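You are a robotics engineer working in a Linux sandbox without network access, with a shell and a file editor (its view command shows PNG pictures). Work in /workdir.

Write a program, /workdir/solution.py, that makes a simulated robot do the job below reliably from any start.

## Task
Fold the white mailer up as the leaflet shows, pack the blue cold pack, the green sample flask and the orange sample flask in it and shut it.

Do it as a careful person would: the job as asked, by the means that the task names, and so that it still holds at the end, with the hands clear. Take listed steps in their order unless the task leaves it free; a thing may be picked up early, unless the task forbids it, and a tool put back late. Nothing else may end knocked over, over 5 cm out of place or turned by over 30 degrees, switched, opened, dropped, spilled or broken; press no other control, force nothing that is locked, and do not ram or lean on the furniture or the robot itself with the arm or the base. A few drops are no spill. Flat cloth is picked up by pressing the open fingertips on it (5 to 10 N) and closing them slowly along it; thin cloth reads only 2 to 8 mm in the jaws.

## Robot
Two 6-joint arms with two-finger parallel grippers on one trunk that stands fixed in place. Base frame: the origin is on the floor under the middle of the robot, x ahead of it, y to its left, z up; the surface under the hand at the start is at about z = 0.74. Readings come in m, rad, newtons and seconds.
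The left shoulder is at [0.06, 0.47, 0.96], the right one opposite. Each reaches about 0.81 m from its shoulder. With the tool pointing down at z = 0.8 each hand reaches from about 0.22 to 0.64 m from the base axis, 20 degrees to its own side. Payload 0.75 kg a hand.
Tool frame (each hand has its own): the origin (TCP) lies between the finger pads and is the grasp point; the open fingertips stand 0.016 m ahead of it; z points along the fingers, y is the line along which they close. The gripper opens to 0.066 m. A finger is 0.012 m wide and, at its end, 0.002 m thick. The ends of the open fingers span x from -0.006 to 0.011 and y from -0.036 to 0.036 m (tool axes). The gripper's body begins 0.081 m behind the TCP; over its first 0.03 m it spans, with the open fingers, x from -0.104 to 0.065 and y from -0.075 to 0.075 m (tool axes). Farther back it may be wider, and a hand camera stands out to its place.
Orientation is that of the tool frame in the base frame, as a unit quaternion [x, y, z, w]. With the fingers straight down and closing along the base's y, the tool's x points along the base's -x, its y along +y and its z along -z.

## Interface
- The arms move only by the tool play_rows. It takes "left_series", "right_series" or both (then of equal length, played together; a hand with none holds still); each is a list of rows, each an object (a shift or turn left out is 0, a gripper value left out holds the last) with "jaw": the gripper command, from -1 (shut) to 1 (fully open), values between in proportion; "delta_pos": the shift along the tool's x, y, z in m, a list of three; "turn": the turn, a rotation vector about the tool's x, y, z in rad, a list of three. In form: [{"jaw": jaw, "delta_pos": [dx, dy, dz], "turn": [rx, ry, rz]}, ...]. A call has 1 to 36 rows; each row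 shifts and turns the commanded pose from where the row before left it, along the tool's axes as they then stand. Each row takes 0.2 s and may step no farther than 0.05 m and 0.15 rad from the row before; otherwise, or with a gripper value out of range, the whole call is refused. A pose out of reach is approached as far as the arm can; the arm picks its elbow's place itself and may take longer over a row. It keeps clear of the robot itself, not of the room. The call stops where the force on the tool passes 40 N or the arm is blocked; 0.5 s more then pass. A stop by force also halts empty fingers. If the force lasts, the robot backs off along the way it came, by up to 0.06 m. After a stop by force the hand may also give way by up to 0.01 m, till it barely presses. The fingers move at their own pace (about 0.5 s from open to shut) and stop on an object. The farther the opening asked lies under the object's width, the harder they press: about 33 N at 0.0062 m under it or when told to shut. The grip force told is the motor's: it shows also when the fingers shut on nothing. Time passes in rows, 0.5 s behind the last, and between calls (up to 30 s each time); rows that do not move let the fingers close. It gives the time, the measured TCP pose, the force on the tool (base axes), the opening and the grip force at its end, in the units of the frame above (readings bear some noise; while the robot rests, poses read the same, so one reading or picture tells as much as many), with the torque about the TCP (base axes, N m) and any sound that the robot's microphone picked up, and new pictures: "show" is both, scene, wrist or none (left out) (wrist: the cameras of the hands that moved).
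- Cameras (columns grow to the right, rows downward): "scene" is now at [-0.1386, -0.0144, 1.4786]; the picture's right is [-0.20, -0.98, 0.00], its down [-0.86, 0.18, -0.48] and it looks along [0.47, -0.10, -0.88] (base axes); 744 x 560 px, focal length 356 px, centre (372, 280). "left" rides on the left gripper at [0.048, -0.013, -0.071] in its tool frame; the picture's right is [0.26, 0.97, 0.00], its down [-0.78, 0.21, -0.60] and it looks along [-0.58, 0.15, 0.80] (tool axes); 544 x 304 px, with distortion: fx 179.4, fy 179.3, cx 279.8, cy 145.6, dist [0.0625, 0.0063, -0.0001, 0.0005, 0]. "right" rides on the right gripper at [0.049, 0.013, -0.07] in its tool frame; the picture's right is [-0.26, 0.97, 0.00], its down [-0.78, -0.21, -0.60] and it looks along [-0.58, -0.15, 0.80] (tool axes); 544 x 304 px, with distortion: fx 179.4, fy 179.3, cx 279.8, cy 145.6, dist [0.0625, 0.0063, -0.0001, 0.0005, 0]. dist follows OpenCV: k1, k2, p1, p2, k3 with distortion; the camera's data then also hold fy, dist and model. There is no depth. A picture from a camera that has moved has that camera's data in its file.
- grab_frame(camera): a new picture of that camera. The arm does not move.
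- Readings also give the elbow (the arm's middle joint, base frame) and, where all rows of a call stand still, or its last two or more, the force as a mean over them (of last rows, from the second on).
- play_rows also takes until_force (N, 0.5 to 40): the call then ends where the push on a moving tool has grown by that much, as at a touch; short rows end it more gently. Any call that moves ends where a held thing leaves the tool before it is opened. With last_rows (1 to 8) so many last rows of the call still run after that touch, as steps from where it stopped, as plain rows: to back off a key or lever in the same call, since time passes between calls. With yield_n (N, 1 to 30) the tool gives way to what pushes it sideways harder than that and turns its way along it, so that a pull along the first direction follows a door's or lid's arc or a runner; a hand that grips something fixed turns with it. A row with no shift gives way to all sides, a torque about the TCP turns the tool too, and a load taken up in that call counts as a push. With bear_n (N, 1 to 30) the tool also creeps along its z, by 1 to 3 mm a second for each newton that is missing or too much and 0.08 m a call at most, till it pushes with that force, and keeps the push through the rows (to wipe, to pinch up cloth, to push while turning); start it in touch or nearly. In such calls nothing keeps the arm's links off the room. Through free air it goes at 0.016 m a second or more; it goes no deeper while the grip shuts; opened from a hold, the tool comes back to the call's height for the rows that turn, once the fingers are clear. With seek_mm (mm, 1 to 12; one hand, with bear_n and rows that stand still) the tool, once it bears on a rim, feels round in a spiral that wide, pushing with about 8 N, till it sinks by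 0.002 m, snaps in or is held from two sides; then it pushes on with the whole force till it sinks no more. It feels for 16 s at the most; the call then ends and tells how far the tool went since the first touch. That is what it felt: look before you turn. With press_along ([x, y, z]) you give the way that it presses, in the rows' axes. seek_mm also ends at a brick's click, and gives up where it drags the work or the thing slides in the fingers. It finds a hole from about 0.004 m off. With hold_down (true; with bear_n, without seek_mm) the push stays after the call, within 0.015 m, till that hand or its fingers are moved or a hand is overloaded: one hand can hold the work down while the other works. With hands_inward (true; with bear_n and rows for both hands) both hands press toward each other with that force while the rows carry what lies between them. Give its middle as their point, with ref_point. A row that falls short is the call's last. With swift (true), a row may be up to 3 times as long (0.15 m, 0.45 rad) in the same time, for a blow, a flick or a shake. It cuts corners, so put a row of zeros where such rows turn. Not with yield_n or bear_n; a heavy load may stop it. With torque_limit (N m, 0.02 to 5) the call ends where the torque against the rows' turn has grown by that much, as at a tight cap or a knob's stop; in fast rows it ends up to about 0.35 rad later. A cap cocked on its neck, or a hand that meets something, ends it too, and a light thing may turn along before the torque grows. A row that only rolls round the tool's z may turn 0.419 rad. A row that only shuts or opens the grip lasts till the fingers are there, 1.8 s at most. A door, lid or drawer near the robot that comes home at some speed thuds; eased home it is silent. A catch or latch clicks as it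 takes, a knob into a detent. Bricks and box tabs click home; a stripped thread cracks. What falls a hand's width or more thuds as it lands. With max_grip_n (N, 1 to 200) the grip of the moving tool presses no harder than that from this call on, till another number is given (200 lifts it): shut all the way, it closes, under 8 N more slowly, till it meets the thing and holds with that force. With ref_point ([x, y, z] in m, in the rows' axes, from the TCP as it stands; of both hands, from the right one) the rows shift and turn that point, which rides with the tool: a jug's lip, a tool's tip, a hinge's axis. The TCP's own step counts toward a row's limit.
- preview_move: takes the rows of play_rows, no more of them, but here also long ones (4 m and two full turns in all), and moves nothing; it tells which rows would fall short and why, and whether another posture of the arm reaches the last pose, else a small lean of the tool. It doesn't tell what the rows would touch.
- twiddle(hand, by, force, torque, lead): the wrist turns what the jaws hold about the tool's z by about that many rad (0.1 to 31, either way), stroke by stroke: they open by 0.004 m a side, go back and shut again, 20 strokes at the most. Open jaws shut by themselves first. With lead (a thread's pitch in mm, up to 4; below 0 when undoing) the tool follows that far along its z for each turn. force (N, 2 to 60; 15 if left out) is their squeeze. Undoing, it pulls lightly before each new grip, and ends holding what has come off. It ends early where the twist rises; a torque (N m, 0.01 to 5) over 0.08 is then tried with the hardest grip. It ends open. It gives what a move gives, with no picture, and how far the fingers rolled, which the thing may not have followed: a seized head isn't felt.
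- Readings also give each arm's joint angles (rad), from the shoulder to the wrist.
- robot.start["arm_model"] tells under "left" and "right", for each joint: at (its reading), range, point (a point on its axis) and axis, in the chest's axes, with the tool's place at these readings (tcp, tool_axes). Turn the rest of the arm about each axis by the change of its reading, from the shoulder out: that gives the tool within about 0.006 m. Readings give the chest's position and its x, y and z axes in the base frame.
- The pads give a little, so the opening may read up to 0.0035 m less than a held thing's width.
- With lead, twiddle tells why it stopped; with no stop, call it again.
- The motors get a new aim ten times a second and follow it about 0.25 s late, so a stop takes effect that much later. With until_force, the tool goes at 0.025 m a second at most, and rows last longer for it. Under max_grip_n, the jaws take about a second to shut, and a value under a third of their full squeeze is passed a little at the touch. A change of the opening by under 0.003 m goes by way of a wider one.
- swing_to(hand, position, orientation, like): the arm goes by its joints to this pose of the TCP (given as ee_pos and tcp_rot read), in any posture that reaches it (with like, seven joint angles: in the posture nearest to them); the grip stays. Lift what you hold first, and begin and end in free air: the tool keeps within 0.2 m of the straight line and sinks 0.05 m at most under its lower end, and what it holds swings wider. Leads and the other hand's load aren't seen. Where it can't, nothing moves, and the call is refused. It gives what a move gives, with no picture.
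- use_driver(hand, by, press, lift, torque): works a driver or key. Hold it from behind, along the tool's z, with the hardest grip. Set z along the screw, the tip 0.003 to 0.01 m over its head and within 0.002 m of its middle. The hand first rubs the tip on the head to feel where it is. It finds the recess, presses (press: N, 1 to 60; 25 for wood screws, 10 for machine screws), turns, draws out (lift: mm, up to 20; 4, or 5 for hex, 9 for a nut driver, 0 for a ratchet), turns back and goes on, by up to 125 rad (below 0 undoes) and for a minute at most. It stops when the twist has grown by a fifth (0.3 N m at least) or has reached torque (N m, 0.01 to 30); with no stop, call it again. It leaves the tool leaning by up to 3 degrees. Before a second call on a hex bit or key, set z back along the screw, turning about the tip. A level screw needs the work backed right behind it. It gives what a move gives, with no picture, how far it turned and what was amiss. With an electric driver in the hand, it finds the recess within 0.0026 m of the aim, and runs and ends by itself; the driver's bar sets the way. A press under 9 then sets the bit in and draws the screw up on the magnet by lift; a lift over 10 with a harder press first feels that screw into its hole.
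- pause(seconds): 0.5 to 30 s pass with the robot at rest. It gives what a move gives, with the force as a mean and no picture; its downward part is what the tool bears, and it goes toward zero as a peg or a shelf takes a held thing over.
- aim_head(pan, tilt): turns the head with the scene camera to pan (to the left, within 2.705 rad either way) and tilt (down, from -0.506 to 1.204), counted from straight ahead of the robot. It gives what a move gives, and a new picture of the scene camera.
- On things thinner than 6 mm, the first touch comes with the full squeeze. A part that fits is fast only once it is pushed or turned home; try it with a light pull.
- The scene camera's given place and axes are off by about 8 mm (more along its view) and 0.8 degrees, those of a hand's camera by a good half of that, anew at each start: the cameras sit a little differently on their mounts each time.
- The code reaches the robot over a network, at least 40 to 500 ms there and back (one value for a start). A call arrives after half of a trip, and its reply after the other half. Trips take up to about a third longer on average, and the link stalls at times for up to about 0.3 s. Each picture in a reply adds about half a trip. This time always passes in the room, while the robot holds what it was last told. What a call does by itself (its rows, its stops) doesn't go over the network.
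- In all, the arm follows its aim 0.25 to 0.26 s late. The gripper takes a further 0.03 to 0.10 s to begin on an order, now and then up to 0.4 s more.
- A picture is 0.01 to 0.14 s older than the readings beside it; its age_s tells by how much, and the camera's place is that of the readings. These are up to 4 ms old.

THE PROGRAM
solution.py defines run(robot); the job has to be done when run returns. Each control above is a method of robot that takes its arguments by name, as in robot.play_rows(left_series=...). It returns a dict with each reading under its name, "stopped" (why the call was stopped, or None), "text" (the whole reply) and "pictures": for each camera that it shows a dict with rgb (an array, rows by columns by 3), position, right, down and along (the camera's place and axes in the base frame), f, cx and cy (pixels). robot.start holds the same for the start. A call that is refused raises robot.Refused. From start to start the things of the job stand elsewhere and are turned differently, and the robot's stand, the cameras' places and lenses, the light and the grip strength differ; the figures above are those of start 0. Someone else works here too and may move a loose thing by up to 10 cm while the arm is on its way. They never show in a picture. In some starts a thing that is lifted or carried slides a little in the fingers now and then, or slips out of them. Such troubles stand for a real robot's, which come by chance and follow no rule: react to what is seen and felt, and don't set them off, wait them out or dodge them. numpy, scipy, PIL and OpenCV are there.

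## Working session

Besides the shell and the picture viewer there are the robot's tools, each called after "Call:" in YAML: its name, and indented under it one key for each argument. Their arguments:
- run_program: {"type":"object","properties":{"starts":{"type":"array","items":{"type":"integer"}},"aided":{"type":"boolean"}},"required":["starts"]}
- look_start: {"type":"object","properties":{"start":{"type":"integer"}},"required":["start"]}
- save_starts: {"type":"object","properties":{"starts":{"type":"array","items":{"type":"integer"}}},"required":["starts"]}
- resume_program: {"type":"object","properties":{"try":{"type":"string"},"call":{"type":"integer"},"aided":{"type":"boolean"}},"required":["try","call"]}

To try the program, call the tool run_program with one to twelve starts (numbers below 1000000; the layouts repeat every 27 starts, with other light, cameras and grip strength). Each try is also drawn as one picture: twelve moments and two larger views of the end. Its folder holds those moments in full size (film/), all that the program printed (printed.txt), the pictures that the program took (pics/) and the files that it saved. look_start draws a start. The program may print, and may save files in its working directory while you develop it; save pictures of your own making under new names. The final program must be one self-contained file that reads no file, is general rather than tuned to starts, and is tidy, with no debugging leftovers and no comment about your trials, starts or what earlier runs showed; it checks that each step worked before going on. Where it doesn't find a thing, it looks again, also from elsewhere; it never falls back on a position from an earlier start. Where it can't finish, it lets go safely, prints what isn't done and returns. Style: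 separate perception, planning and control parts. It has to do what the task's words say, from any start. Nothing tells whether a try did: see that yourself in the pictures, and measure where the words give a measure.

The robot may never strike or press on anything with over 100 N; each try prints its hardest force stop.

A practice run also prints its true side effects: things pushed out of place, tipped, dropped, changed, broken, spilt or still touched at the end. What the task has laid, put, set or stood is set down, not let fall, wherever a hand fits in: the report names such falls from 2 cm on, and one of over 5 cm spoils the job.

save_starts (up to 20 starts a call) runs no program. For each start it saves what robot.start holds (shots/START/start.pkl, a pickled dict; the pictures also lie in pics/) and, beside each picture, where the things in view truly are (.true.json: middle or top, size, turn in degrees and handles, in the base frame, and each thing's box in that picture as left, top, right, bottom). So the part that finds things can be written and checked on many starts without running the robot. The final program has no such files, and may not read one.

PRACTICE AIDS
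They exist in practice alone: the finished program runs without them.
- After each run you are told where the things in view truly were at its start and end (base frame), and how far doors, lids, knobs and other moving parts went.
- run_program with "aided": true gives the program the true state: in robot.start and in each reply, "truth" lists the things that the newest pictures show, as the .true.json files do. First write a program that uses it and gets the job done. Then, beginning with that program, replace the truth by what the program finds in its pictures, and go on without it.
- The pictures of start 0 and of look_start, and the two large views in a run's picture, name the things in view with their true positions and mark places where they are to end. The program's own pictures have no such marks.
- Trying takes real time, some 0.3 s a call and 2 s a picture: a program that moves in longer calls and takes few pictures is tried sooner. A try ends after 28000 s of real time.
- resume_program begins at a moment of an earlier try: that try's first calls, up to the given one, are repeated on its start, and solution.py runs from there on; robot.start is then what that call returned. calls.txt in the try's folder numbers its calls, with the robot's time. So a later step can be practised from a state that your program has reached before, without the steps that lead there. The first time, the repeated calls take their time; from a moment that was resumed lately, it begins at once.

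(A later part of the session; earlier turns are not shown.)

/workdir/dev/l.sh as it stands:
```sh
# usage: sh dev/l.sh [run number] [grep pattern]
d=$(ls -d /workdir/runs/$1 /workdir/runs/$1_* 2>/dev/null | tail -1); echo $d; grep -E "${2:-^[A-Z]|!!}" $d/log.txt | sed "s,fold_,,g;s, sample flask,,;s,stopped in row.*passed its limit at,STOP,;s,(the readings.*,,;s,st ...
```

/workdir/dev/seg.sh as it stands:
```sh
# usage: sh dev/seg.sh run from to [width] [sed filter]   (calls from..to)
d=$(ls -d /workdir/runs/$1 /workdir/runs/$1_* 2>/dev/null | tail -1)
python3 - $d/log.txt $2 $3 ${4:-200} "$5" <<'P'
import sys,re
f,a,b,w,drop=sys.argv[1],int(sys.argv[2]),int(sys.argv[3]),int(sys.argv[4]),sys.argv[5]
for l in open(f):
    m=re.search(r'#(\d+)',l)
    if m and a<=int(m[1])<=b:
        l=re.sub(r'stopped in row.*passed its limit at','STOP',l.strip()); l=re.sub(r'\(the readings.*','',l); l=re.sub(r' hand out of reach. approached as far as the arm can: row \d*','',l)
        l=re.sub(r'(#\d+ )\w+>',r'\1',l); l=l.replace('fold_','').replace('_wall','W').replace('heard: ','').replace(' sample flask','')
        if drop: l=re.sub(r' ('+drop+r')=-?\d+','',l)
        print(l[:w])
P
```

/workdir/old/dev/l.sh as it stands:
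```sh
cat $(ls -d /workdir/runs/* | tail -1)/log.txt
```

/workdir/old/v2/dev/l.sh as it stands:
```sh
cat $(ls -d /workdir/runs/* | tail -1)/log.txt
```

```bash
cd /workdir; cat src/4_ctrl.py; cat dev/h2.py
```

```text
# ----------------------------------------------------------------------------------------
# Control
# ----------------------------------------------------------------------------------------

ROW_TIME = 0.2
SHUT, OPEN, FULL_GRIP = 0, 66, 200
ROW_SHIFT, ROW_TURN, ROWS_PER_CALL = 0.042, 0.135, 36
DOWN = np.diag([-1.0, 1.0, -1.0])
TIP = np.array([0.004, 0, 0.017])


def hand_pose(position, heading=0, lean=0, toward=0, point=TIP):
    """The tool's pose with its point at a position.

    The hand's camera looks along the bearing heading and the jaws close across it; the
    fingers lean from straight down toward the bearing toward.
    """
    rotation = turn(turn(Z, toward) @ -Y, lean) @ turn(Z, heading) @ DOWN
    return frame(position - rotation @ point, rotation)


def fingertip(side, width=OPEN):
    """One fingertip in the tool's frame, with the jaws so many mm apart."""
    return TIP + side * width * MM / 2 * Y


def jaw_command(width):
    return float(np.clip(2 * width * MM / OPENING - 1, -1, 1))


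class Arm:
    """One arm: where it is, where it is meant to go, and the rows queued for it.

    The joints are soft and have friction. So the motors are aimed ahead of the goal: by the
    friction's dead band in the direction of travel, and by the give that yields a wanted push.
    Openings of the jaws are given in mm.
    """

    STIFFNESS = np.array([43, 265, 227, 10.4, 37, 10.4])
    DEAD_BAND = np.array([5, 10, 6, 2, 2, 4]) * 1e-3

    def __init__(self, hand, start):
        self.hand, self.chain = hand, Chain(start, hand)
        self.pushing_point, self.holds = TIP, None
        self.take(start)
        self.resync()

    def take(self, reply):
        rotation = Rotation.from_quat(reply[self.hand + "_tcp_rot"]).as_matrix()
        self.read = frame(reply[self.hand + "_ee_pos"], rotation)
        self.q = self.chain.read_joints(self.read, np.array(reply[self.hand + "_joint angles"])[Chain.JOINTS])
        self.force = np.array(reply[self.hand + "_ft_force"])
        self.width = reply[self.hand + "_grip_width"] / MM

    def resync(self):
        """Take the place where the arm has got to as its goal and as the motors' aim."""
        self.sent_q = self.aim_q = self.goal_q = self.q
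        self.lead, self.push, self.rows = np.zeros(6), np.zeros(3), []

    def drop_rows(self):
        """Forget the queued rows, and take the place where the arm has got to as its goal."""
        self.rows, self.goal_q, self.aim_q = [], self.q, self.sent_q
        self.lead, self.push = np.zeros(6), np.zeros(3)

    @property
    def pose(self):
        return self.chain.true_pose(self.q)

    @property
    def tip(self):
        return carry(self.pose, TIP)

    @property
    def goal(self):
        return self.chain.true_pose(self.goal_q)

    def _step(self, q, jaw=None):
        """Queue one step of the goal; it takes more than one row only where one is too short."""
        self.lead = np.clip(self.lead + 3 * (q - self.goal_q), -self.DEAD_BAND, self.DEAD_BAND)
        self.goal_q = q
        pose, jacobian, _ = self.chain.links(q)
        wrench = np.r_[self.push, np.cross(pose[:3, :3] @ self.pushing_point, self.push)]
        start, end = self.aim_q, q + self.lead + jacobian.T @ wrench / self.STIFFNESS
        step = gap(self.chain.read_pose(start), self.chain.read_pose(end))
        count = int(max(np.linalg.norm(step[:3]) / 0.048, np.linalg.norm(step[3:]) / 0.146)) + 1
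        self.rows += [(start + share * (end - start), jaw) for share in np.arange(1, count + 1) / count]
        self.aim_q = end

    def send(self, count):
        """The first queued rows in the robot's form, as steps from the motors' last aim."""
        series = []
        for aim_q, jaw in self.rows[:count]:
            while True:
                step = inverse(self.chain.read_pose(self.sent_q)) @ self.chain.read_pose(aim_q)
                shift, rotation = step[:3, 3], to_rotvec(step[:3, :3])
                if np.linalg.norm(shift) < 0.0495 and np.linalg.norm(rotation) < 0.149:
                    break
                aim_q = 0.9 * aim_q + 0.1 * self.sent_q
            self.sent_q = aim_q
            series.append({"delta_pos": shift.tolist(), "turn": rotation.tolist(),
                           **({} if jaw is None else {"jaw": jaw_command(jaw)})})
        return series

    def line(self, pose, speed=0.15, jaw=None, push=None, rows=1):
        """Queue a straight move of the tool, along which its push changes to the given force."""
        start, first_push = self.goal, self.push
        step = gap(start, pose)
        count = int(np.ceil(max(np.linalg.norm(step[:3]) / (speed * ROW_TIME), np.linalg.norm(step[3:]) / ROW_TURN, rows)))
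        for share in np.arange(1, count + 1) / count:
            q, miss = self.chain.joints(nudged(start, share * step), self.goal_q)
            require(miss < 3 * MM, f"the {self.hand} hand cannot reach {pose[:3, 3].round(3)}")
            if push is not None:
                self.push = first_push + share * (push - first_push)
            self._step(q, jaw)
        return self

    def shift(self, by, **how):
        return self.line(shifted(self.goal, by), **how)

    def bear(self, push, rows=1):
        return self.line(self.goal, push=push, rows=rows)

    def swing(self, end, jaw=None):
        """Queue a move by the joints, through free air, to the joint angles end; at half the pace with a load."""
        path = np.linspace(self.goal_q, end, 25)
        poses = [self.chain.read_pose(q) for q in path]
        steps = np.array([gap(a, b) for a, b in zip(poses, poses[1:])])
        rows = np.maximum(np.linalg.norm(steps[:, :3], axis=1) / ROW_SHIFT, np.linalg.norm(steps[:, 3:], axis=1) / ROW_TURN)
        rows = np.r_[0, np.cumsum(rows + 1e-6)] * (2 if self.holds else 1)
        for at in np.linspace(0, rows[-1], int(rows[-1]) + 2)[1:]:
            self._step(np.array([np.interp(at, rows, joint) for joint in path.T]), jaw)
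        return self

    def wait(self, rows=1, jaw=None):
        self.rows += [(self.aim_q, jaw)] * rows
        return self

    def learn(self, share):
        """Put a share of what the last free move fell short by down to the motors' aim."""
        self.sent_q = self.aim_q = self.aim_q - share * (self.goal_q - self.q)
        self.lead = np.clip(self.lead + 3 * (self.goal_q - self.q), -self.DEAD_BAND, self.DEAD_BAND)

    def miss(self):
        return np.linalg.norm(self.tip - carry(self.goal, TIP))

    def parts(self):
        return self.chain.parts(self.q, self.width)


def keep_in_step(*arms):
    count = max(len(arm.rows) for arm in arms)
    for arm in arms:
        arm.wait(count - len(arm.rows))


class Rig:
    """Both arms and the cameras."""

    def __init__(self, robot):
        self.robot, self.clicks = robot, 0
        self.arms = {hand: Arm(hand, robot.start) for hand in HANDS}
        pictures = robot.start["pictures"]
        self.mounts = {hand: find_mount(pictures[hand], inverse(arm.read) @ told_pose(pictures[hand]))
                       for hand, arm in self.arms.items()}
        self.scene_pose = told_pose(pictures["scene"])

    def _send(self, arms, options):
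        aims = [arm.sent_q for arm in arms]
        series = {arm.hand + "_series": arm.send(ROWS_PER_CALL) for arm in arms}
        try:
            reply = self.robot.play_rows(**series, **options)
        except self.robot.Refused as refusal:
            for arm, aim in zip(arms, aims):
                arm.sent_q = aim
            raise Trouble(f"a move was refused ({refusal})") from refusal
        self.clicks += reply["text"].count("click")
        for arm in self.arms.values():
            arm.take(reply)
        return reply

    def play(self, **options):
        """Play the queued rows of both arms. Returns why they were stopped, or None."""
        moving = [arm for arm in self.arms.values() if arm.rows]
        keep_in_step(*moving)
        for _ in range(len(moving[0].rows) + 8):
            reply = self._send(moving, options)
            stopped, done = reply["stopped"], ROWS_PER_CALL
            short = re.search(r"(left|right) hand out of reach\D*(\d+)", reply["text"])
            if stopped and ("left the tool" not in stopped or any(arm.holds in ITEMS for arm in moving)):
                break
            if stopped:
                # Card that springs off the fingers ends a call too, and slackens both arms: go on from there.
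                done = int(re.search(r"row (\d+)", stopped)[1]) - 1
                for arm in self.arms.values():
                    arm.sent_q = arm.q
                    arm.wait()
                    if arm not in moving:
                        self._send([arm.wait()], {})
                        arm.rows = []
            elif short:
                done = int(short[2])
                for arm in moving:
                    arm.sent_q = arm.q if arm.hand == short[1] else arm.rows[done - 1][0]
            for arm in moving:
                arm.rows = arm.rows[done:]
            if not moving[0].rows:
                return None
        for arm in self.arms.values():
            arm.resync()
        return stopped

    def act(self, **options):
        """Play rows that nothing should stop."""
        stopped = self.play(**options)
        require(not stopped, f"a move was {stopped}")

    def move(self, within=None):
        """Play rows that lead through free air; within is how many mm the fingertips may miss by."""
        moving = [arm for arm in self.arms.values() if arm.rows]
        for _ in range(4):
            self.act()
            off = [arm for arm in moving if within and arm.miss() > within * MM]
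            for arm in moving:
                arm.learn(0.9 if arm in off else 0.3)
            if not off:
                return
            moving = [arm.shift(NONE) for arm in off]
        self.act()

    def press(self, arm, force, within=3):
        """Play the queued rows, then have an arm bear down with a force."""
        for _ in range(4):
            if not arm.rows:
                if abs(force - arm.force[2]) < within:
                    return
                arm.bear(arm.push - np.clip(0.85 * (force - arm.force[2]), -12, 12) * Z)
            self.act()

    def follow(self, arm, strokes, speed=0.08, rows=1):
        """Lead a hand along strokes, with a halt after each. A stroke is a list of poses with openings."""
        for stroke in strokes:
            for pose, jaw in stroke:
                arm.line(pose, speed, jaw, rows=rows)
            self.act()

    def lower(self, arm, pose):
        """Lower a hand to a pose, or only till it touches down. A true touch is felt twice at one height."""
        for _ in range(4):
            height = arm.tip[2]
            arm.line(pose, 0.025)
            if not self.play(until_force=10) or height - arm.tip[2] < 3 * MM:
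                return

    def view(self, camera):
        pose = self.scene_pose if camera == "scene" else self.arms[camera].pose @ self.mounts[camera]
        reply = self.robot.grab_frame(camera=camera)
        self.clicks += reply["text"].count("click")
        return View(reply["pictures"][camera], pose)


# ------------------------------------------------------------------ dev harness
import sys, os, pickle, time, glob, traceback
np.set_printoptions(precision=1, suppress=True, linewidth=220)
SHORT={'front wall':'F','back wall':'B','left front ear':'LFe','right front ear':'RFe','left back ear':'LBe','right back ear':'RBe','left outer wall':'Lo','left wall top':'Lt','left inner wall':'Li','right outer wall':'Ro','right wall top':'Rt','right inner wall':'Ri','lid':'lid','left lid wing':'Lw','right lid wing':'Rw','tuck flap':'flap'}
LONG={'F':'front','B':'back','LFe':'left front ear','RFe':'right front ear','LBe':'left back ear','RBe':'right back ear','Lo':'left outer','Lt':'left top','Li':'left inner','Ro':'right outer','Rt':'right top','Ri':'right inner','lid':'lid','Lw':'left wing','Rw':'right wing','flap':'flap'}
ABBR={v:k for k,v in LONG.items()}
PIV={'left outer wall':(0,93),'right outer wall':(0,-93),'back wall':(59,0),'front wall':(-59,0)}
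def tplace(r):
    T={t['name']:t for t in r.get('truth',[])}
    if 'white mailer' not in T: return None
    m=T['white mailer']; A=[(0,0)]; B=[m['centre'][:2]]
    for k,v in PIV.items():
        if 'white mailer '+k in T: A.append(v); B.append(T['white mailer '+k]['pivot'][:2])
    A=np.array(A)*MM; B=np.array(B); a=A-A.mean(0); b=B-B.mean(0)
    yaw=np.degrees(np.arctan2((a[:,0]*b[:,1]-a[:,1]*b[:,0]).sum(),(a*b).sum())) if len(A)>2 else wrap(m['yaw']+90)
    return np.r_[B.mean(0)-turn(Z,yaw)[:2,:2]@A.mean(0),yaw]
def tang(r):
    T={t['name']:t for t in r.get('truth',[])}
    return {v:T['white mailer '+k]['now'] for k,v in SHORT.items() if 'white mailer '+k in T}
def pl(p): return '-' if p is None else f'({p[0]*1e3:.0f} {p[1]*1e3:.0f} {p[2]:.1f})'
class H: inject=(); job=None; n=0; last={}; t=0; out=None; gauge=None; watch=(); stage=''; t0=time.time(); px=None
def log(*a): print(*a,file=H.out,flush=True)
def gauged(p):
    if p is None or H.gauge is None: return p
    T=H.gauge@on_table(p); return np.r_[T[:2,3],bearing(T[:,0])]
def where(depth=2):
    fs=[f for f in traceback.extract_stack()[:-1] if f.name in JOBFN]
    return '>'.join(f.name for f in fs[-depth:])
def tstr(r):
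    p=tplace(r); T={t['name']:t for t in r.get('truth',[])}
    return pl(gauged(p))+(f" tilt {T['white mailer']['tilt']}" if p is not None and T['white mailer']['tilt']>1 else '')+''.join(f' {k}={v:.0f}' for k,v in tang(r).items() if abs(v)>=1.5)
class Proxy:
    def __init__(s,robot): s._r=robot; s.start=robot.start; s.Refused=robot.Refused
    def __getattr__(s,name):
        f=getattr(s._r,name)
        def call(**k):
            job=H.job; w=where(); watch=name=='play_rows' and any(x in where(9).split('>') for x in H.watch)
            r=f(**k,**({'show':'scene'} if watch else {})); H.n+=1; H.last=r; H.t=r.get('time_s',H.t)
            if name=='play_rows' and job:
                o=f"  #{H.n} {w}"; P=gauged(tplace(r)) if watch else None
                if P is None and job.mailer: P=job.place
                inb=(lambda p:(carry(inverse(on_table(P)),p)*1e3).round().astype(int)) if P is not None else (lambda p:((p-TABLE*Z)*1e3).round().astype(int))
                for h,a in job.arms.items():
                    if h+'_series' in k:
                        a.take(r); o+=f" {h[0].upper()}{len(k[h+'_series'])} {inb(a.tip)} e{inb(a.tip)-inb(carry(a.goal,TIP))} F{a.force.round().astype(int)} w{a.width:.1f}"
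                extra=[l[:150] for l in r['text'].split('\n') if any(x in l for x in ('heard','out of reach'))]
                if r.get('stopped'): extra.append(r['stopped'][:110])
                log(re.sub(' +',' ',o).replace('[ ','['),tstr(r) if watch else '',*(['!!']+extra if extra else []))
            if r.get('pictures') and job:
                for c,p in r['pictures'].items():
                    pose=job.rig.scene_pose if c=='scene' else job.arms[c].pose@job.rig.mounts[c]
                    pickle.dump(dict(n=H.n,cam=c,pic=p,pose=pose,truth=r.get('truth'),arms={h:(a.pose,a.width*MM,a.q) for h,a in job.arms.items()},gauge=H.gauge,
                        mailer=job.mailer and (job.place,job.mailer.folds)),open(f'shot{H.n:03d}_{c}.pkl','wb'))
            if name=='play_rows':
                for inj in H.inject:
                    if inj[0] in where(9).split('>') and (len(inj)<3 or inj[2] in where(9)):
                        inj[1]-=1
                        if inj[1]==0:
                            for a in job.arms.values(): a.take(r)
                            job.right.holds=job.right.holds and (job.right.holds if len(inj)<4 else 'x'); log(f'T #{H.n} INJECTED',where(4)); raise Trouble('injected')
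            return r
        return call
JOBFN={k for c in (Bench,Job) for k in vars(c)}-{'run','attempt','__init__'}
class Pk(pickle.Pickler):
    def persistent_id(s,o):
        if isinstance(o,Proxy): return 'robot'
        if isinstance(o,Item): return 'item:'+o.name
        if isinstance(o,type) and globals().get(o.__name__) is o and o.__module__==Job.__module__: return 'cls:'+o.__name__
class Up(pickle.Unpickler):
    def persistent_load(s,i):
        return H.px if i=='robot' else globals()[i[4:]] if i[:4]=='cls:' else next(x for x in ITEMS if x.name==i[5:])
def checkpoint(job,index):
    r=job.rig.robot.pause(seconds=.5)
    with open(f'ck{H.n:03d}.pkl','wb') as f: Pk(f).dump(dict(job=job,index=index,n=H.n,gauge=H.gauge))
    pickle.dump(np.r_[r['left_ee_pos'],r['right_ee_pos'],r['time_s']*1e-4],open(f'key{H.n:03d}.pkl','wb'))
def _wrap(cls,name):
    def deco(g):
        f=getattr(cls,name); setattr(cls,name,lambda s,*a,**k: g(f,s,*a,**k))
    return deco
@_wrap(Tracker,'locate')
def _(f,s,*a):
    r=f(s,*a); H.misfits=getattr(H,'misfits',[])+[round(r[1],3)]; return r
@_wrap(Bench,'look')
def _(f,job,doubts=(),*a,**k):
    H.misfits=[]
    try: f(job,doubts,*a,**k)
    finally:
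        p=gauged(tplace(H.last)); A=tang(H.last)
        log(f'L #{H.n} t{H.t:.0f} {where(3).replace(">look","")}',pl(job.place),'err',pl(None if p is None else job.place-p),*[f"{ABBR[c]}={job.mailer.folds[c]:.0f}/{A.get(ABBR[c],np.nan):.0f}" for c in dict(doubts)],'mis',*H.misfits,'|',
            *[f'{k}={v:.0f}' for k,v in A.items() if LONG[k] not in dict(doubts) and abs(v-job.mailer.folds[LONG[k]])>4])
_spot=spot_item
def spot_item(view,palette,item,*a):
    r=_spot(view,palette,item,*a); t=[t for t in H.last.get('truth',[]) if t['name'] in item.name]; p=gauged([*t[0]['centre'][:2],t[0]['yaw']]) if t else None
    log(f'I #{H.n}',item.name.split()[1],list(H.last.get('pictures',[])),pl(r),'true',pl(p),t[0]['tilt'] if t else ''); return r
_require=require
def require(c,complaint):
    if not c: log(f'T #{H.n} TROUBLE {where(4)}: {complaint}')
    _require(c,complaint)
@_wrap(Space,'route')
def _(f,s,pose):
    t=time.time(); r=f(s,pose); qs=[s.arm.goal_q]+r; ends=[(at[:3,3],s._rooms(at)) for at in (s.arm.goal,pose)]; lack=max(s._lack(a,b,ends) for a,b in zip(qs,qs[1:]))
    if lack>.004 or len(r)>1: log(('R ' if lack>.01 else '  ')+f'route {where()} {s.arm.hand} legs {len(r)} lack {lack*1e3:.0f} ends {[round(e[1][0]*1e3) for e in ends]} {time.time()-t:.1f}s')
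    return r
def layout(s):
    p=tplace(s)
    if p is None: return None
    return min((np.linalg.norm(p[:2]-q[:2]),n) for n,q in pickle.load(open('/workdir/dev/layouts.pkl','rb')).items())[1]
def dev(robot,stop=None,watch=(),tries=5,n=None,inject={}):
    H.out=open('log.txt','w'); H.px=Proxy(robot); H.watch=watch; first=0; s=robot.start
    if s['time_s']>5:
        key=np.r_[s['left_ee_pos'],s['right_ee_pos'],s['time_s']*1e-4]
        d,f=min((np.linalg.norm(pickle.load(open(f,'rb'))-key),f) for f in glob.glob('/workdir/runs/*/key*.pkl'))
        ck=Up(open(f.replace('key','ck'),'rb')).load(); job,first,H.n,H.gauge=ck['job'],ck['index'],ck['n'],ck['gauge']; log('S resumed',f,round(d,4)); job.__dict__.setdefault('last_seen',job.mailer)
        for a in job.arms.values(): a.take(s)
    else: job=Job(H.px)
    H.inject=[list(i) for i in inject.get(layout(s) if s['time_s']<5 else None,inject.get('all',()))]
    H.job=job; steps=job.steps(); stop=first+n if n else stop
    for i,(name,step) in list(enumerate(steps))[first:stop]:
        if i>first: checkpoint(job,i)
        log(f'S ck#{H.n} t{H.t:.0f} real {time.time()-H.t0:.0f} step {i}: {name}')
        count=[0]
        def once():
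            count[0]+=1
            if count[0]>tries: raise StopIteration
            try: return step()
            except (ArithmeticError,ValueError,cv2.error): log('T NUMERIC',traceback.format_exc()); raise
        try: c=job.attempt(once)
        except StopIteration: c='gave up'
        except Exception: log('T CRASH',traceback.format_exc()); return
        if i==0 and not c and tplace(H.last) is not None: H.gauge=on_table(job.place)@inverse(on_table(tplace(H.last))); log('S blank',pl(job.place),'true',pl(tplace(H.last)))
        if c: log('T FAILED',name,c); print('FAILED',name,c); return
    if stop: checkpoint(job,stop)
    job.rig.view('scene'); log(f'S END ck#{H.n-1} t{H.t:.0f} real {time.time()-H.t0:.0f}',tstr(H.last))
```

```bash
cd /workdir; for s in 16 17 18 19 20 23 24 25 26 3 4 6; do echo "== $s"; sh dev/l.sh 107_start$s '^T|STOP' 190 | tail -n +2; done
```

```text
== 16
== 17
T #147 INJECTED leftW>lockW
T #156 TROUBLE leftW>rollW: a move was STOP 40 N 
T #165 TROUBLE leftW>rollW: a move was STOP 40 N 
T #176 TROUBLE leftW>rollW: the left wall does not roll over
T FAILED fold the left wall over its ears gave up
== 18
T #66 TROUBLE take_handle>flick_left_end: a move was STOP 40 N 
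T #96 TROUBLE take_handle>pinch>check_grip: the left hand has no proper hold of the blank's end
T #126 TROUBLE take_handle>pinch>check_grip: the left hand has no proper hold of the blank's end
T #157 TROUBLE take_handle>pinch>check_grip: the left hand has no proper hold of the blank's end
T FAILED take hold of the blank gave up
== 19
== 20
T #305 TROUBLE pack>set_in>travel: a move was stopped in row 10 (right hand): the held thing left the tool; the commanded pose is now the measured one
T #399 TROUBLE wings>check_grip: the left hand has no proper hold of the left wing
== 23
== 24
T #371 INJECTED wings
== 25
T #49 TROUBLE take_handle>bring_blank>draw_along>travel: the left hand cannot reach [ 0.4 -0.   0.8]
T #56 TROUBLE take_handle>bring_blank>draw_along>travel: the left hand cannot reach [ 0.4 -0.   0.8]
T #63 TROUBLE take_handle>bring_blank>draw_along>travel: the left hand cannot reach [ 0.4 -0.   0.8]
T #70 TROUBLE take_handle>bring_blank>draw_along>travel: the left hand cannot reach [ 0.4 -0.   0.8]
T FAILED take hold of the blank gave up
== 26
T #83 TROUBLE take_handle: the finger did not get under the blank's end
T #117 TROUBLE take_handle>pinch>check_grip: the left hand has no proper hold of the blank's end
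T #137 TROUBLE take_handle>flick_left_end: a move was STOP 40 N 
T #166 TROUBLE take_handle: the finger did not get under the blank's end
T FAILED take hold of the blank gave up
== 3
T #74 TROUBLE take_handle>pinch>check_grip: the left hand has no proper hold of the blank's end
T #103 TROUBLE take_handle>pinch>check_grip: the left hand has no proper hold of the blank's end
T #134 TROUBLE take_handle>pinch>check_grip: the left hand has no proper hold of the blank's end
== 4
== 6
T #75 TROUBLE take_handle>pinch>check_grip: the left hand has no proper hold of the blank's end
```

```bash
cd /workdir; sh dev/seg.sh 107_start18 40 100 220; echo; sh dev/seg.sh 107_start26 50 120 220
```

```text
I #40 orange ['right'] (469 -376 280.6) true (468 -375 -78.0) 0
#41 drag R3 [137 -201 26] e[-2 1 0] F[-8 -2 2] w28.2
#42 drag R3 [139 -203 17] e[0 -1 -1] F[-8 -1 10] w28.2
#43 drag R10 [125 -284 74] e[-1 1 -4] F[-1 1 -6] w28.2
#44 travel R6 [19 -255 210] e[0 1 0] F[9 0 1] w66.2
I #45 orange ['scene'] (473 -458 281.2) true (472 -456 -78.0) 0
S ck#46 t97 real 195 step 2: take hold of the blank
L #47 t97 take_handle>bring_blank>draw_along (296 -201 10.1) err (-0 -0 0.0) mis 0.001 |
#48 travel R13 [14 -24 58] e[-1 -4 -2] F[-3 -2 3] w66.2
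#49 travel L8 [31 206 57] e[1 1 -3] F[-6 10 2] w0.0
L #50 t104 take_handle>bring_blank>draw_along (296 -201 10.1) err (-0 -0 -0.1) mis 0.0 |
#51 draw_along R6 [17 -21 2] e[2 -1 -1] F[1 1 8] w65.5
#52 draw_along L6 [33 204 4] e[3 -1 1] F[4 -6 11] w0.0
#53 draw_along L8 [64 182 3] e[-8 1 0] F[-13 12 15] w0.0 R8 [20 -41 2] e[2 -3 -1] F[4 5 3] w65.9
L #54 t112 take_handle>bring_blank>draw_along (304 -215 4.4) err (-0 -0 -0.2) mis 0.0 |
#55 draw_along L8 [54 198 4] e[-8 0 1] F[-14 11 15] w0.0 R8 [17 -27 2] e[4 -5 -1] F[3 2 0] w65.6
L #56 t115 take_handle>bring_blank>draw_along (307 -217 1.1) err (-0 -0 -0.2) mis 0.0 |
#57 bring_blank R1 [16 -24 2] e[4 -5 -1] F[6 3 10] w65.7
#58 bring_blank R1 [16 -24 2] e[4 -5 -1] F[3 3 17] w65.8
#59 bring_blank L3 [49 207 39] e[1 3 -4] F[-1 1 -5] w0.0
L #60 t119 take_handle>bring_blank (307 -217 1.0) err (-0 -1 -0.1) mis 0.0 |
#61 travel L4 [-2 222 44] e[-2 -1 -2] F[6 -12 -4] w65.6
#62 feel_table L2 [1 221 16] e[1 -2 4] F[1 -3 3] w65.6
#63 feel_table L1 [-1 223 11] e[-1 0 -1] F[-2 1 3] w65.6
#64 feel_table L2 [-1 224 5] e[-1 1 -1] F[-4 4 12] w66.1
#65 feel_table L1 [-1 224 5] e[-1 1 -1] F[-4 7 7] w66.0
#66 flick_left_end L1 [-2 212 6] e[-2 -4 1] F[5 -9 0] w66.1  !! STOP 40 N 
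T #66 TROUBLE take_handle>flick_left_end: a move was STOP 40 N 
#67 let_go L5 [-3 225 62] e[-1 1 -3] F[6 -11 -4] w65.8
#68 let_go R4 [14 -27 62] e[-1 -2 0] F[0 0 -6] w66.2
#69 travel L7 [22 421 219] e[1 4 -1] F[7 -8 2] w65.8
#70 travel R11 [46 -232 207] e[-3 2 -3] F[0 0 -4] w66.2
L #71 t135  (307 -219 1.0) err (-1 -0 -0.0) mis 0.0 |
L #72 t135 take_handle>bring_blank>draw_along (307 -219 1.0) err (-1 -0 -0.0) mis 0.0 |
#73 travel R13 [14 -20 58] e[-1 0 -2] F[2 1 3] w66.2
#74 travel L8 [27 207 58] e[-3 2 -2] F[-9 11 3] w0.1
L #75 t144 take_handle>bring_blank>draw_along (307 -219 1.0) err (-1 -0 -0.3) mis 0.0 |
#76 draw_along R6 [15 -21 2] e[0 -1 -1] F[2 4 12] w66.2
#77 draw_along L6 [29 206 4] e[-1 1 1] F[2 -6 14] w0.1
#78 draw_along L1 [29 206 4] e[-1 1 1] F[1 -3 11] w0.1
#79 bring_blank R1 [15 -22 2] e[0 -2 -1] F[1 2 18] w66.1
#80 bring_blank L3 [29 206 37] e[-1 1 -6] F[-1 1 -6] w0.1
L #81 t152 take_handle>bring_blank (307 -220 1.0) err (-0 -1 -0.3) mis 0.0 |
#82 travel L3 [-2 221 42] e[-2 -2 -4] F[7 -12 -4] w65.6
#83 feel_table L2 [1 222 14] e[1 -1 2] F[0 -2 4] w65.6
#84 feel_table L2 [1 224 5] e[1 1 -1] F[-2 4 5] w65.1
#85 feel_table L1 [1 223 5] e[1 0 -1] F[3 -6 11] w65.6
#86 flick_left_end L1 [-2 214 6] e[-2 -2 1] F[-5 23 13] w66.0
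#87 flick_left_end L5 [-17 197 47] e[-17 -14 -1] F[0 1 -6] w65.6
#88 flick_left_end L4 [-13 199 23] e[-13 -17 7] F[1 -2 4] w65.6
#89 flick_left_end L4 [0 227 15] e[0 1 -2] F[5 -11 -6] w65.6
L #90 t163 take_handle (307 -221 1.3) err (-0 -1 -0.0) mis 0.0 |
#91 feel_table L3 [0 229 20] e[0 1 -1] F[6 -10 -6] w65.6
#92 feel_table L2 [0 230 16] e[0 2 1] F[0 0 9] w65.4
#93 take_handle L2 [-2 218 16] e[-2 1 0] F[-4 12 7] w66.0
#94 take_handle L2 [0 219 27] e[0 3 -4] F[6 -4 -6] w66.1
#95 take_handle L2 [-2 208 40] e[-2 -2 4] F[1 -3 4] w65.5
#96 pinch L4 [-1 210 38] e[-1 0 2] F[1 -2 1] w0.0
T #96 TROUBLE take_handle>pinch>check_grip: the left hand has no proper hold of the blank's end
#97 let_go L4 [-1 254 79] e[0 0 1] F[5 -6 -6] w24.8
#98 let_go R4 [16 -21 60] e[1 0 -2] F[-1 0 -5] w66.0
#99 travel L11 [21 425 220] e[-2 4 0] F[0 0 -5] w65.9
#100 travel R12 [45 -229 208] e[-3 1 -2] F[0 0 -5] w66.0

#50 drag R2 [227 -226 23] e[-1 2 -3] F[-11 0 2] w28.1
#51 drag R1 [227 -228 25] e[-1 0 -1] F[-5 -1 -2] w28.1
#52 drag R3 [227 -228 16] e[-1 0 -2] F[-2 -2 6] w28.1
#53 drag R9 [141 -210 79] e[0 1 1] F[0 -1 -5] w28.1
#54 travel R6 [31 -195 211] e[-1 2 1] F[9 -1 0] w66.0
I #55 orange ['scene'] (474 -460 283.8) true (472 -459 -73.0) 0
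S ck#56 t110 real 225 step 2: take hold of the blank
L #57 t110 take_handle>bring_blank>draw_along (321 -254 1.9) err (-0 -0 0.1) mis 0.0 |
#58 travel R12 [17 -23 59] e[2 -3 -1] F[1 0 3] w66.0
#59 travel L9 [32 205 56] e[2 0 -4] F[-11 15 1] w0.2
L #60 t117 take_handle>bring_blank>draw_along (321 -254 1.9) err (-0 -0 0.1) mis 0.001 |
#61 draw_along R6 [16 -22 2] e[1 -2 -1] F[0 0 12] w65.9
#62 draw_along L6 [29 206 3] e[-1 1 0] F[-2 4 16] w0.2
#63 draw_along L1 [29 206 3] e[-1 1 0] F[-4 7 9] w0.2
#64 draw_along L8 [24 241 3] e[2 -3 0] F[8 -11 0] w0.2 R8 [6 7 2] e[7 -12 -1] F[-2 -10 15] w65.7
L #65 t125 take_handle>bring_blank>draw_along (312 -227 0.8) err (-0 -1 0.0) mis 0.0 |
#66 draw_along L8 [23 226 3] e[2 -2 0] F[7 -11 0] w0.2 R8 [9 -9 2] e[9 -12 -1] F[1 -9 12] w65.5
L #67 t129 take_handle>bring_blank>draw_along (307 -217 0.3) err (-0 -1 0.0) mis 0.0 |
#68 bring_blank R1 [14 -18 2] e[8 -11 -1] F[3 -7 18] w65.8
#69 bring_blank L3 [24 218 39] e[-1 0 -4] F[0 -1 -5] w0.2
L #70 t132 take_handle>bring_blank (306 -216 0.1) err (-0 -1 0.1) mis 0.0 |
#71 travel L3 [-3 221 42] e[-3 -2 -4] F[7 -10 -4] w66.0
#72 feel_table L2 [1 223 13] e[1 0 1] F[0 -1 2] w66.0
#73 feel_table L2 [0 224 5] e[0 1 -1] F[-1 0 11] w66.1
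#74 flick_left_end L1 [-1 214 6] e[-1 -2 1] F[-6 28 13] w65.9
#75 flick_left_end L4 [-2 210 34] e[-2 -3 -4] F[2 6 -5] w65.8
#76 flick_left_end L3 [-14 197 20] e[-14 -19 6] F[0 -2 3] w65.9
#77 flick_left_end L4 [0 227 11] e[0 1 -3] F[7 -11 -5] w65.9
L #78 t141 take_handle (306 -215 0.1) err (-0 -1 -0.1) mis 0.0 |
#79 feel_table L3 [1 229 19] e[1 1 -2] F[5 -9 -5] w65.9
#80 feel_table L2 [-1 230 15] e[-1 2 0] F[-6 6 9] w65.4
#81 take_handle L2 [-1 218 16] e[-1 1 0] F[-4 13 7] w65.8
#82 take_handle L2 [0 220 25] e[0 4 -6] F[6 -1 -6] w65.8
#83 take_handle L2 [8 221 28] e[8 11 -8] F[0 10 4] w65.8
T #83 TROUBLE take_handle: the finger did not get under the blank's end
#84 let_go L4 [9 263 70] e[2 -2 1] F[4 -6 -6] w65.7
#85 let_go R5 [16 -19 60] e[2 -2 -2] F[0 -1 -6] w65.6
#86 travel L11 [14 416 220] e[-1 1 0] F[0 -1 -4] w65.7
#87 travel R12 [54 -232 211] e[1 3 1] F[3 0 -3] w65.6
L #88 t157  (307 -218 -1.5) err (-1 -0 0.1) Lo=1/nan Lt=-0/nan Li=1/1 mis 0.0 |
L #89 t157 take_handle>bring_blank>draw_along (307 -218 -1.5) err (-1 -0 0.5) mis 0.0 |
#90 travel R12 [18 -23 59] e[3 -3 -1] F[0 0 4] w65.6
#91 travel L8 [31 203 58] e[1 -2 -2] F[-8 11 3] w0.0
L #92 t166 take_handle>bring_blank>draw_along (307 -218 -1.5) err (-1 -1 0.0) mis 0.0 |
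#93 draw_along R6 [17 -22 2] e[2 -2 -1] F[0 -3 14] w65.6
#94 draw_along R1 [17 -22 2] e[2 -2 -1] F[2 1 12] w65.6
#95 draw_along L6 [30 205 3] e[0 0 0] F[4 -4 14] w0.0
#96 draw_along L1 [30 205 3] e[0 0 0] F[1 -1 10] w0.0
#97 bring_blank R1 [17 -22 2] e[2 -2 -1] F[2 0 14] w65.6
#98 bring_blank R1 [17 -22 2] e[2 -2 -1] F[0 -2 16] w65.5
#99 bring_blank L3 [29 206 40] e[-1 1 -3] F[3 -3 -5] w0.0
L #100 t175 take_handle>bring_blank (307 -218 -1.5) err (-1 -1 0.0) mis 0.0 |
#101 travel L3 [-2 223 44] e[-2 0 -2] F[6 -10 -4] w66.0
#102 feel_table L2 [3 224 14] e[3 1 2] F[-1 -1 3] w66.0
#103 feel_table L1 [-1 222 11] e[-1 -1 -1] F[1 -1 3] w66.0
#104 feel_table L2 [-1 223 5] e[-1 0 -1] F[0 1 8] w66.0
#105 flick_left_end L1 [-3 213 6] e[-3 -3 1] F[-5 25 12] w66.0
#106 flick_left_end L5 [-23 193 47] e[-23 -17 -1] F[0 -1 -5] w65.6
#107 flick_left_end L4 [-17 195 22] e[-17 -21 6] F[0 -2 4] w65.6
#108 flick_left_end L4 [-1 226 14] e[-1 0 -3] F[6 -11 -5] w65.6
L #109 t186 take_handle (306 -220 -1.4) err (-1 -1 0.1) mis 0.0 |
#110 feel_table L3 [0 228 19] e[0 0 -2] F[5 -8 -5] w65.6
#111 feel_table L2 [-1 228 15] e[-1 0 0] F[-3 6 11] w64.8
#112 feel_table L1 [-1 228 16] e[-1 0 1] F[-3 4 5] w65.4
#113 feel_table L1 [-1 228 16] e[-1 0 1] F[-3 5 8] w65.3
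#114 take_handle L2 [0 218 16] e[0 1 0] F[-6 16 10] w65.8
#115 take_handle L2 [0 219 25] e[0 3 -6] F[7 -1 -6] w65.8
#116 take_handle L2 [-1 207 38] e[-1 -3 2] F[0 -1 4] w65.5
#117 pinch L4 [-3 209 36] e[-3 -1 0] F[-2 1 4] w0.0
T #117 TROUBLE take_handle>pinch>check_grip: the left hand has no proper hold of the blank's end
#118 let_go L4 [-1 251 75] e[1 -2 -1] F[5 -6 -6] w24.9
#119 let_go R5 [16 -22 60] e[-1 -1 -2] F[0 0 -5] w66.0
#120 travel L11 [1 422 219] e[-3 2 -1] F[0 -1 -5] w65.6
```

```bash
cd /workdir; for d in runs/10[4-7]_start*; do echo "== $(basename $d)"; grep -E "^  #[0-9]+ take_handle>flick_left_end|^  #[0-9]+ take_handle L|^T.*take_handle" $d/log.txt | sed 's/take_handle>flick_left_end/f/;s/take_handle/h/;s/ w6[0-9.]*//;s/#[0-9]* //;s/TROUBLE.*: /T /' | cut -c1-60 | tr '\n' '|' | sed 's/  */ /g' | cut -c1-420; echo; done
```

```text
== 104_start5
T T the left hand has no proper hold of the blank's end|

== 105_start1

== 105_start11

== 105_start14

== 105_start15

== 105_start2

== 105_start5

== 106_start16
T T the finger did not get under the blank's end|T T the finger did not get under the blank's end|T T the finger did not get under the blank's end|

== 106_start17

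== 106_start18

== 106_start19
T T the finger did not get under the blank's end|

== 106_start20
T T the left hand has no proper hold of the blank's end|T T the left hand has no proper hold of the blank's end|

== 106_start21

== 106_start22

== 106_start23
T T the finger did not get under the blank's end|T T the finger did not get under the blank's end|

== 107_start16

== 107_start17

== 107_start18
T T the force on the tool passed its limit at 40 N (the read|T T the left hand has no proper hold of the blank's end|T T the left hand has no proper hold of the blank's end|T T the left hand has no proper hold of the blank's end|

== 107_start19

== 107_start20

== 107_start23

== 107_start24

== 107_start25
T T the left hand cannot reach [ 0.4 -0. 0.8]|T T the left hand cannot reach [ 0.4 -0. 0.8]|T T the left hand cannot reach [ 0.4 -0. 0.8]|T T the left hand cannot reach [ 0.4 -0. 0.8]|

== 107_start26
T T the finger did not get under the blank's end|T T the left hand has no proper hold of the blank's end|T T the force on the tool passed its limit at 40 N (the read|T T the finger did not get under the blank's end|

== 107_start3
T T the left hand has no proper hold of the blank's end|T T the left hand has no proper hold of the blank's end|T T the left hand has no proper hold of the blank's end|

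== 107_start4

== 107_start6
T T the left hand has no proper hold of the blank's end|
```

```bash
cd /workdir; for d in runs/10[3-7]_start*; do echo "== $(basename $d) $(grep -cE '^T.*take_handle' $d/log.txt)"; grep -E "^ *#[0-9]+ take_handle>flick_left_end|^ *#[0-9]+ take_handle L|^T.*take_handle" $d/log.txt | sed 's/take_handle>flick_left_end//;s/take_handle/h/;s/ w6[0-9.]*//;s/#[0-9]* //;s/TROUBLE.*: .*/T/;s/L[0-9] //' | cut -c1-60 | head -8| tr '\n' '|' | sed 's/  */ /g' | cut -c1-300; echo; done
```

```text
== 103_start15 0

== 104_start5 1
T T|

== 105_start1 0
 [-4 211 6] e[-4 -5 1] F[-3 16 8] | [-4 208 35] e[-4 -5 -3] F[2 3 -6] | [-5 210 15] e[-5 -6 2] F[-1 4 4] | [2 226 12] e[2 0 -2] F[4 -11 -5] | h [-3 217 16] e[-3 0 0] F[-4 10 6] | h [-2 215 32] e[-2 -1 1] F[5 -6 -6] | h [0 209 38] e[0 -1 2] F[1 -2 3] |

== 105_start11 0
 [-1 214 5] e[-1 -2 0] F[-7 22 12] | [-1 210 34] e[-1 -3 -3] F[1 7 -5] | [-2 213 13] e[-2 -3 0] F[0 4 4] | [1 226 11] e[1 0 -3] F[5 -12 -4] | h [1 222 16] e[1 5 0] F[-5 14 8] | h [-1 214 30] e[-1 -2 -1] F[4 -8 -5] | h [-2 209 37] e[-2 -1 1] F[0 -1 3] |

== 105_start14 0
 [-5 213 6] e[-5 -3 1] F[-5 22 8] | [-5 209 34] e[-5 -4 -4] F[1 8 -5] | [-6 212 15] e[-6 -4 2] F[-2 8 4] | [3 227 12] e[3 1 -2] F[6 -11 -4] | h [2 221 16] e[2 4 0] F[-6 18 15] | h [0 217 30] e[0 1 -1] F[6 -6 -5] | h [0 209 38] e[0 -1 2] F[1 -2 3] |

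== 105_start15 0
 [-4 208 6] e[-4 -8 1] F[-5 18 7] | [-13 200 39] e[-13 -13 2] F[0 0 -6] | [-12 200 21] e[-12 -16 8] F[0 -1 3] | [1 226 10] e[1 0 -3] F[5 -11 -5] | h [1 218 15] e[1 1 -1] F[-6 16 9] | h [-2 212 32] e[-2 -4 1] F[6 -8 -6] | h [0 208 39] e[0 -2 3] F[0 0 4] |

== 105_start2 0
 [-1 212 6] e[-1 -4 1] F[-6 24 16] | [-1 208 35] e[-1 -5 -2] F[2 8 -4] | [-10 198 23] e[-10 -18 10] F[0 -3 3] | [3 225 15] e[3 -1 1] F[5 -10 -4] | h [-1 218 16] e[-1 1 0] F[-3 13 7] | h [-1 219 27] e[-1 3 -4] F[5 -3 -6] | h [-1 208 39] e[-1 -2 3] F[2 -2 3] |

== 105_start5 0
 [-2 212 6] e[-2 -4 1] F[-6 22 9] | [-3 208 33] e[-3 -5 -4] F[1 5 -6] | [-3 211 13] e[-3 -5 0] F[0 5 4] | [1 226 11] e[1 0 -3] F[5 -11 -5] | h [2 220 16] e[2 3 0] F[-3 12 6] | h [1 217 29] e[1 1 -2] F[5 -6 -6] | h [0 209 37] e[0 -1 1] F[0 0 3] |

== 106_start16 3
 [-1 223 8] e[-1 7 0] F[0 1 2] !! left hand out of reach, | [-4 207 35] e[-4 -5 -5] F[0 1 -6] | [-4 207 18] e[-4 -9 2] F[2 -2 3] | [-5 229 11] e[-5 3 -6] F[4 -11 -5] | h [-1 228 16] e[-1 11 0] F[-2 4 3] !! left hand out of rea| h [-1 228 16] e[-1 11 0] F[-3 5 2] !! left hand out of rea| h [1 214 26]

== 106_start17 0
 [-6 212 6] e[-6 -4 1] F[-5 21 8] | [-7 208 34] e[-7 -5 -3] F[0 6 -5] | [-6 210 14] e[-6 -6 1] F[0 4 4] | [0 225 12] e[0 -1 -2] F[6 -12 -5] | h [1 219 16] e[1 2 0] F[-5 15 9] | h [1 216 30] e[1 0 -1] F[4 -6 -6] | h [0 208 39] e[0 -2 3] F[1 -2 3] |

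== 106_start18 0
 [-1 213 6] e[-1 -3 1] F[-7 24 10] | [-2 210 32] e[-2 -3 -5] F[0 7 -6] | [-2 212 13] e[-2 -4 0] F[0 5 5] | [0 224 13] e[0 -2 -1] F[4 -10 -5] | h [0 224 16] e[0 7 0] F[-7 24 22] | h [-1 215 33] e[-1 -1 2] F[4 -8 -7] | h [-2 208 39] e[-2 -2 3] F[0 -1 4] |

== 106_start19 1
 [1 214 6] e[1 -2 1] F[-6 20 11] | [0 211 35] e[0 -2 -3] F[-1 5 -5] | [-1 214 14] e[-1 -2 0] F[-1 4 4] | [2 227 11] e[2 1 -3] F[3 -10 -6] | h [2 221 16] e[2 4 0] F[-5 17 16] | h [2 219 21] e[2 3 -10] F[2 -5 -6] !! left hand out of rea| h [2 219 22] e[2 9 -14] F[1 -5 -6] !! left hand out of rea| h [-

== 106_start20 2
 [-15 193 7] e[-15 -23 2] F[-2 12 6] | [-19 186 35] e[-19 -27 -3] F[-1 4 -5] | [-17 183 21] e[-17 -33 7] F[0 -2 3] | [1 226 10] e[1 0 -4] F[8 -13 -5] | h [-5 212 16] e[-5 -5 0] F[-6 11 7] | h [-3 209 33] e[-3 -7 2] F[7 -10 -6] | h [-1 205 39] e[-1 -5 3] F[1 -2 3] |T T|

== 106_start21 0
 [-7 210 6] e[-7 -6 1] F[-5 20 10] | [-7 206 35] e[-7 -7 -2] F[0 7 -5] | [-8 208 19] e[-8 -8 6] F[1 5 5] | [0 223 14] e[0 -3 1] F[6 -12 -4] | h [1 227 15] e[1 10 0] F[-8 24 19] | h [-3 216 30] e[-3 0 -1] F[6 -6 -5] | h [-1 208 39] e[-1 -2 3] F[1 -1 3] |

== 106_start22 0
 [-6 209 6] e[-6 -7 1] F[-4 21 14] | [-10 204 32] e[-10 -9 -5] F[0 5 -6] | [-11 206 14] e[-11 -10 1] F[0 3 4] | [1 226 10] e[1 0 -4] F[7 -11 -5] | h [2 219 15] e[2 2 -1] F[-3 10 4] | h [-2 214 30] e[-2 -2 -1] F[7 -6 -6] | h [-2 208 37] e[-2 -2 1] F[1 -1 4] |

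== 106_start23 2
 [-1 212 6] e[-1 -4 1] F[-5 25 12] | [-2 208 34] e[-2 -5 -4] F[3 4 -6] | [-20 190 19] e[-20 -26 5] F[0 -1 3] | [-1 225 11] e[-1 -1 -3] F[8 -12 -4] | h [-3 218 16] e[-3 1 0] F[-6 15 10] | h [-2 220 24] e[-2 4 -7] F[8 -2 -6] | h [7 220 33] e[7 10 -3] F[1 10 5] |T T|

== 107_start16 0
 [0 214 6] e[0 -2 0] F[-6 26 13] | [-1 210 32] e[-1 -3 -6] F[1 10 -5] | [-1 213 12] e[-1 -3 -2] F[0 7 4] | [1 223 11] e[1 -3 -3] F[6 -12 -5] | h [-2 218 16] e[-2 1 0] F[-4 15 7] | h [-1 217 29] e[-1 1 -2] F[5 -5 -5] | h [-1 209 38] e[-1 -1 2] F[0 0 3] |

== 107_start17 0
 [-3 211 6] e[-3 -5 1] F[-6 23 11] | [-16 201 39] e[-16 -12 1] F[0 1 -4] | [-15 199 21] e[-15 -17 7] F[1 -2 3] | [-1 226 12] e[-1 0 -2] F[6 -12 -5] | h [1 219 16] e[1 2 0] F[-6 17 11] | h [1 218 26] e[1 2 -5] F[6 -7 -6] | h [-1 209 37] e[-1 -1 1] F[1 -1 4] |

== 107_start18 4
 [-2 212 6] e[-2 -4 1] F[5 -9 0] !! stopped in row 1 (righ|T T| [-2 214 6] e[-2 -2 1] F[-5 23 13] | [-17 197 47] e[-17 -14 -1] F[0 1 -6] | [-13 199 23] e[-13 -17 7] F[1 -2 4] | [0 227 15] e[0 1 -2] F[5 -11 -6] | h [-2 218 16] e[-2 1 0] F[-4 12 7] | h [0 219 27] e[0 3 -4] F[6 -4 -6] |

== 107_start19 0
 [-2 213 6] e[-2 -3 0] F[-4 22 10] | [-2 209 36] e[-2 -4 -2] F[3 6 -5] | [-3 212 15] e[-3 -4 1] F[0 6 4] | [1 227 12] e[1 1 -2] F[6 -11 -5] | h [-2 218 16] e[-2 1 0] F[-4 12 9] | h [-1 216 31] e[-1 0 0] F[6 -7 -7] | h [0 209 38] e[0 -1 2] F[0 -1 4] |

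== 107_start20 0
 [-5 208 6] e[-5 -8 1] F[-4 21 12] | [-20 193 36] e[-20 -20 -2] F[0 0 -6] | [-17 195 19] e[-17 -21 6] F[-3 2 3] | [0 228 12] e[0 2 -2] F[6 -11 -5] | h [0 219 16] e[0 2 0] F[-4 15 10] | h [-3 211 33] e[-3 -5 2] F[6 -7 -6] | h [0 208 37] e[0 -2 1] F[0 0 4] |

== 107_start23 0
 [-2 214 6] e[-2 -2 1] F[-4 24 13] | [-2 211 32] e[-2 -2 -6] F[2 6 -5] | [-3 213 12] e[-3 -3 -1] F[0 7 5] | [0 227 11] e[0 1 -3] F[6 -11 -5] | h [2 218 16] e[2 1 0] F[-6 16 10] | h [2 217 30] e[2 1 -1] F[7 -5 -6] | h [0 209 37] e[0 -1 1] F[-1 0 2] |

== 107_start24 0
 [-5 211 6] e[-5 -5 1] F[-5 22 9] | [-6 207 34] e[-6 -6 -4] F[2 4 -7] | [-6 210 15] e[-6 -6 1] F[1 5 4] | [1 227 11] e[1 1 -3] F[5 -10 -5] | h [0 218 16] e[0 1 0] F[-3 12 6] | h [-1 215 32] e[-1 -1 1] F[5 -6 -5] | h [0 209 39] e[0 -1 3] F[0 -1 3] |

== 107_start25 4
T T|T T|T T|T T|

== 107_start26 4
 [-1 214 6] e[-1 -2 1] F[-6 28 13] | [-2 210 34] e[-2 -3 -4] F[2 6 -5] | [-14 197 20] e[-14 -19 6] F[0 -2 3] | [0 227 11] e[0 1 -3] F[7 -11 -5] | h [-1 218 16] e[-1 1 0] F[-4 13 7] | h [0 220 25] e[0 4 -6] F[6 -1 -6] | h [8 221 28] e[8 11 -8] F[0 10 4] |T T|

== 107_start3 3
 [-8 207 7] e[-8 -9 1] F[-4 16 4] | [-11 203 36] e[-11 -10 -2] F[2 3 -6] | [-15 196 20] e[-15 -20 6] F[0 -1 3] | [0 227 12] e[0 1 -2] F[5 -11 -5] | h [0 217 16] e[0 0 0] F[-2 11 6] | h [-1 218 26] e[-1 2 -5] F[7 -3 -5] | h [-2 206 39] e[-2 -4 3] F[1 -1 3] |T T|

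== 107_start4 0
 [-2 214 6] e[-2 -2 0] F[-5 24 8] | [-2 210 34] e[-2 -3 -4] F[1 7 -5] | [-3 214 13] e[-3 -2 -1] F[0 7 5] | [2 227 12] e[2 1 -2] F[5 -10 -5] | h [0 217 16] e[0 0 0] F[-4 10 5] | h [-1 214 31] e[-1 -2 0] F[5 -7 -6] | h [0 209 38] e[0 -1 2] F[1 -1 2] |

== 107_start6 1
 [-7 209 6] e[-7 -7 1] F[-4 19 11] | [-8 206 34] e[-8 -7 -3] F[2 3 -5] | [-14 199 18] e[-14 -17 5] F[1 -2 3] | [0 227 9] e[0 1 -4] F[4 -10 -5] | h [0 219 15] e[0 2 0] F[-2 10 6] | h [1 213 34] e[1 -3 3] F[5 -7 -5] | h [-2 207 41] e[-2 -3 5] F[2 -2 4] |T T|
```

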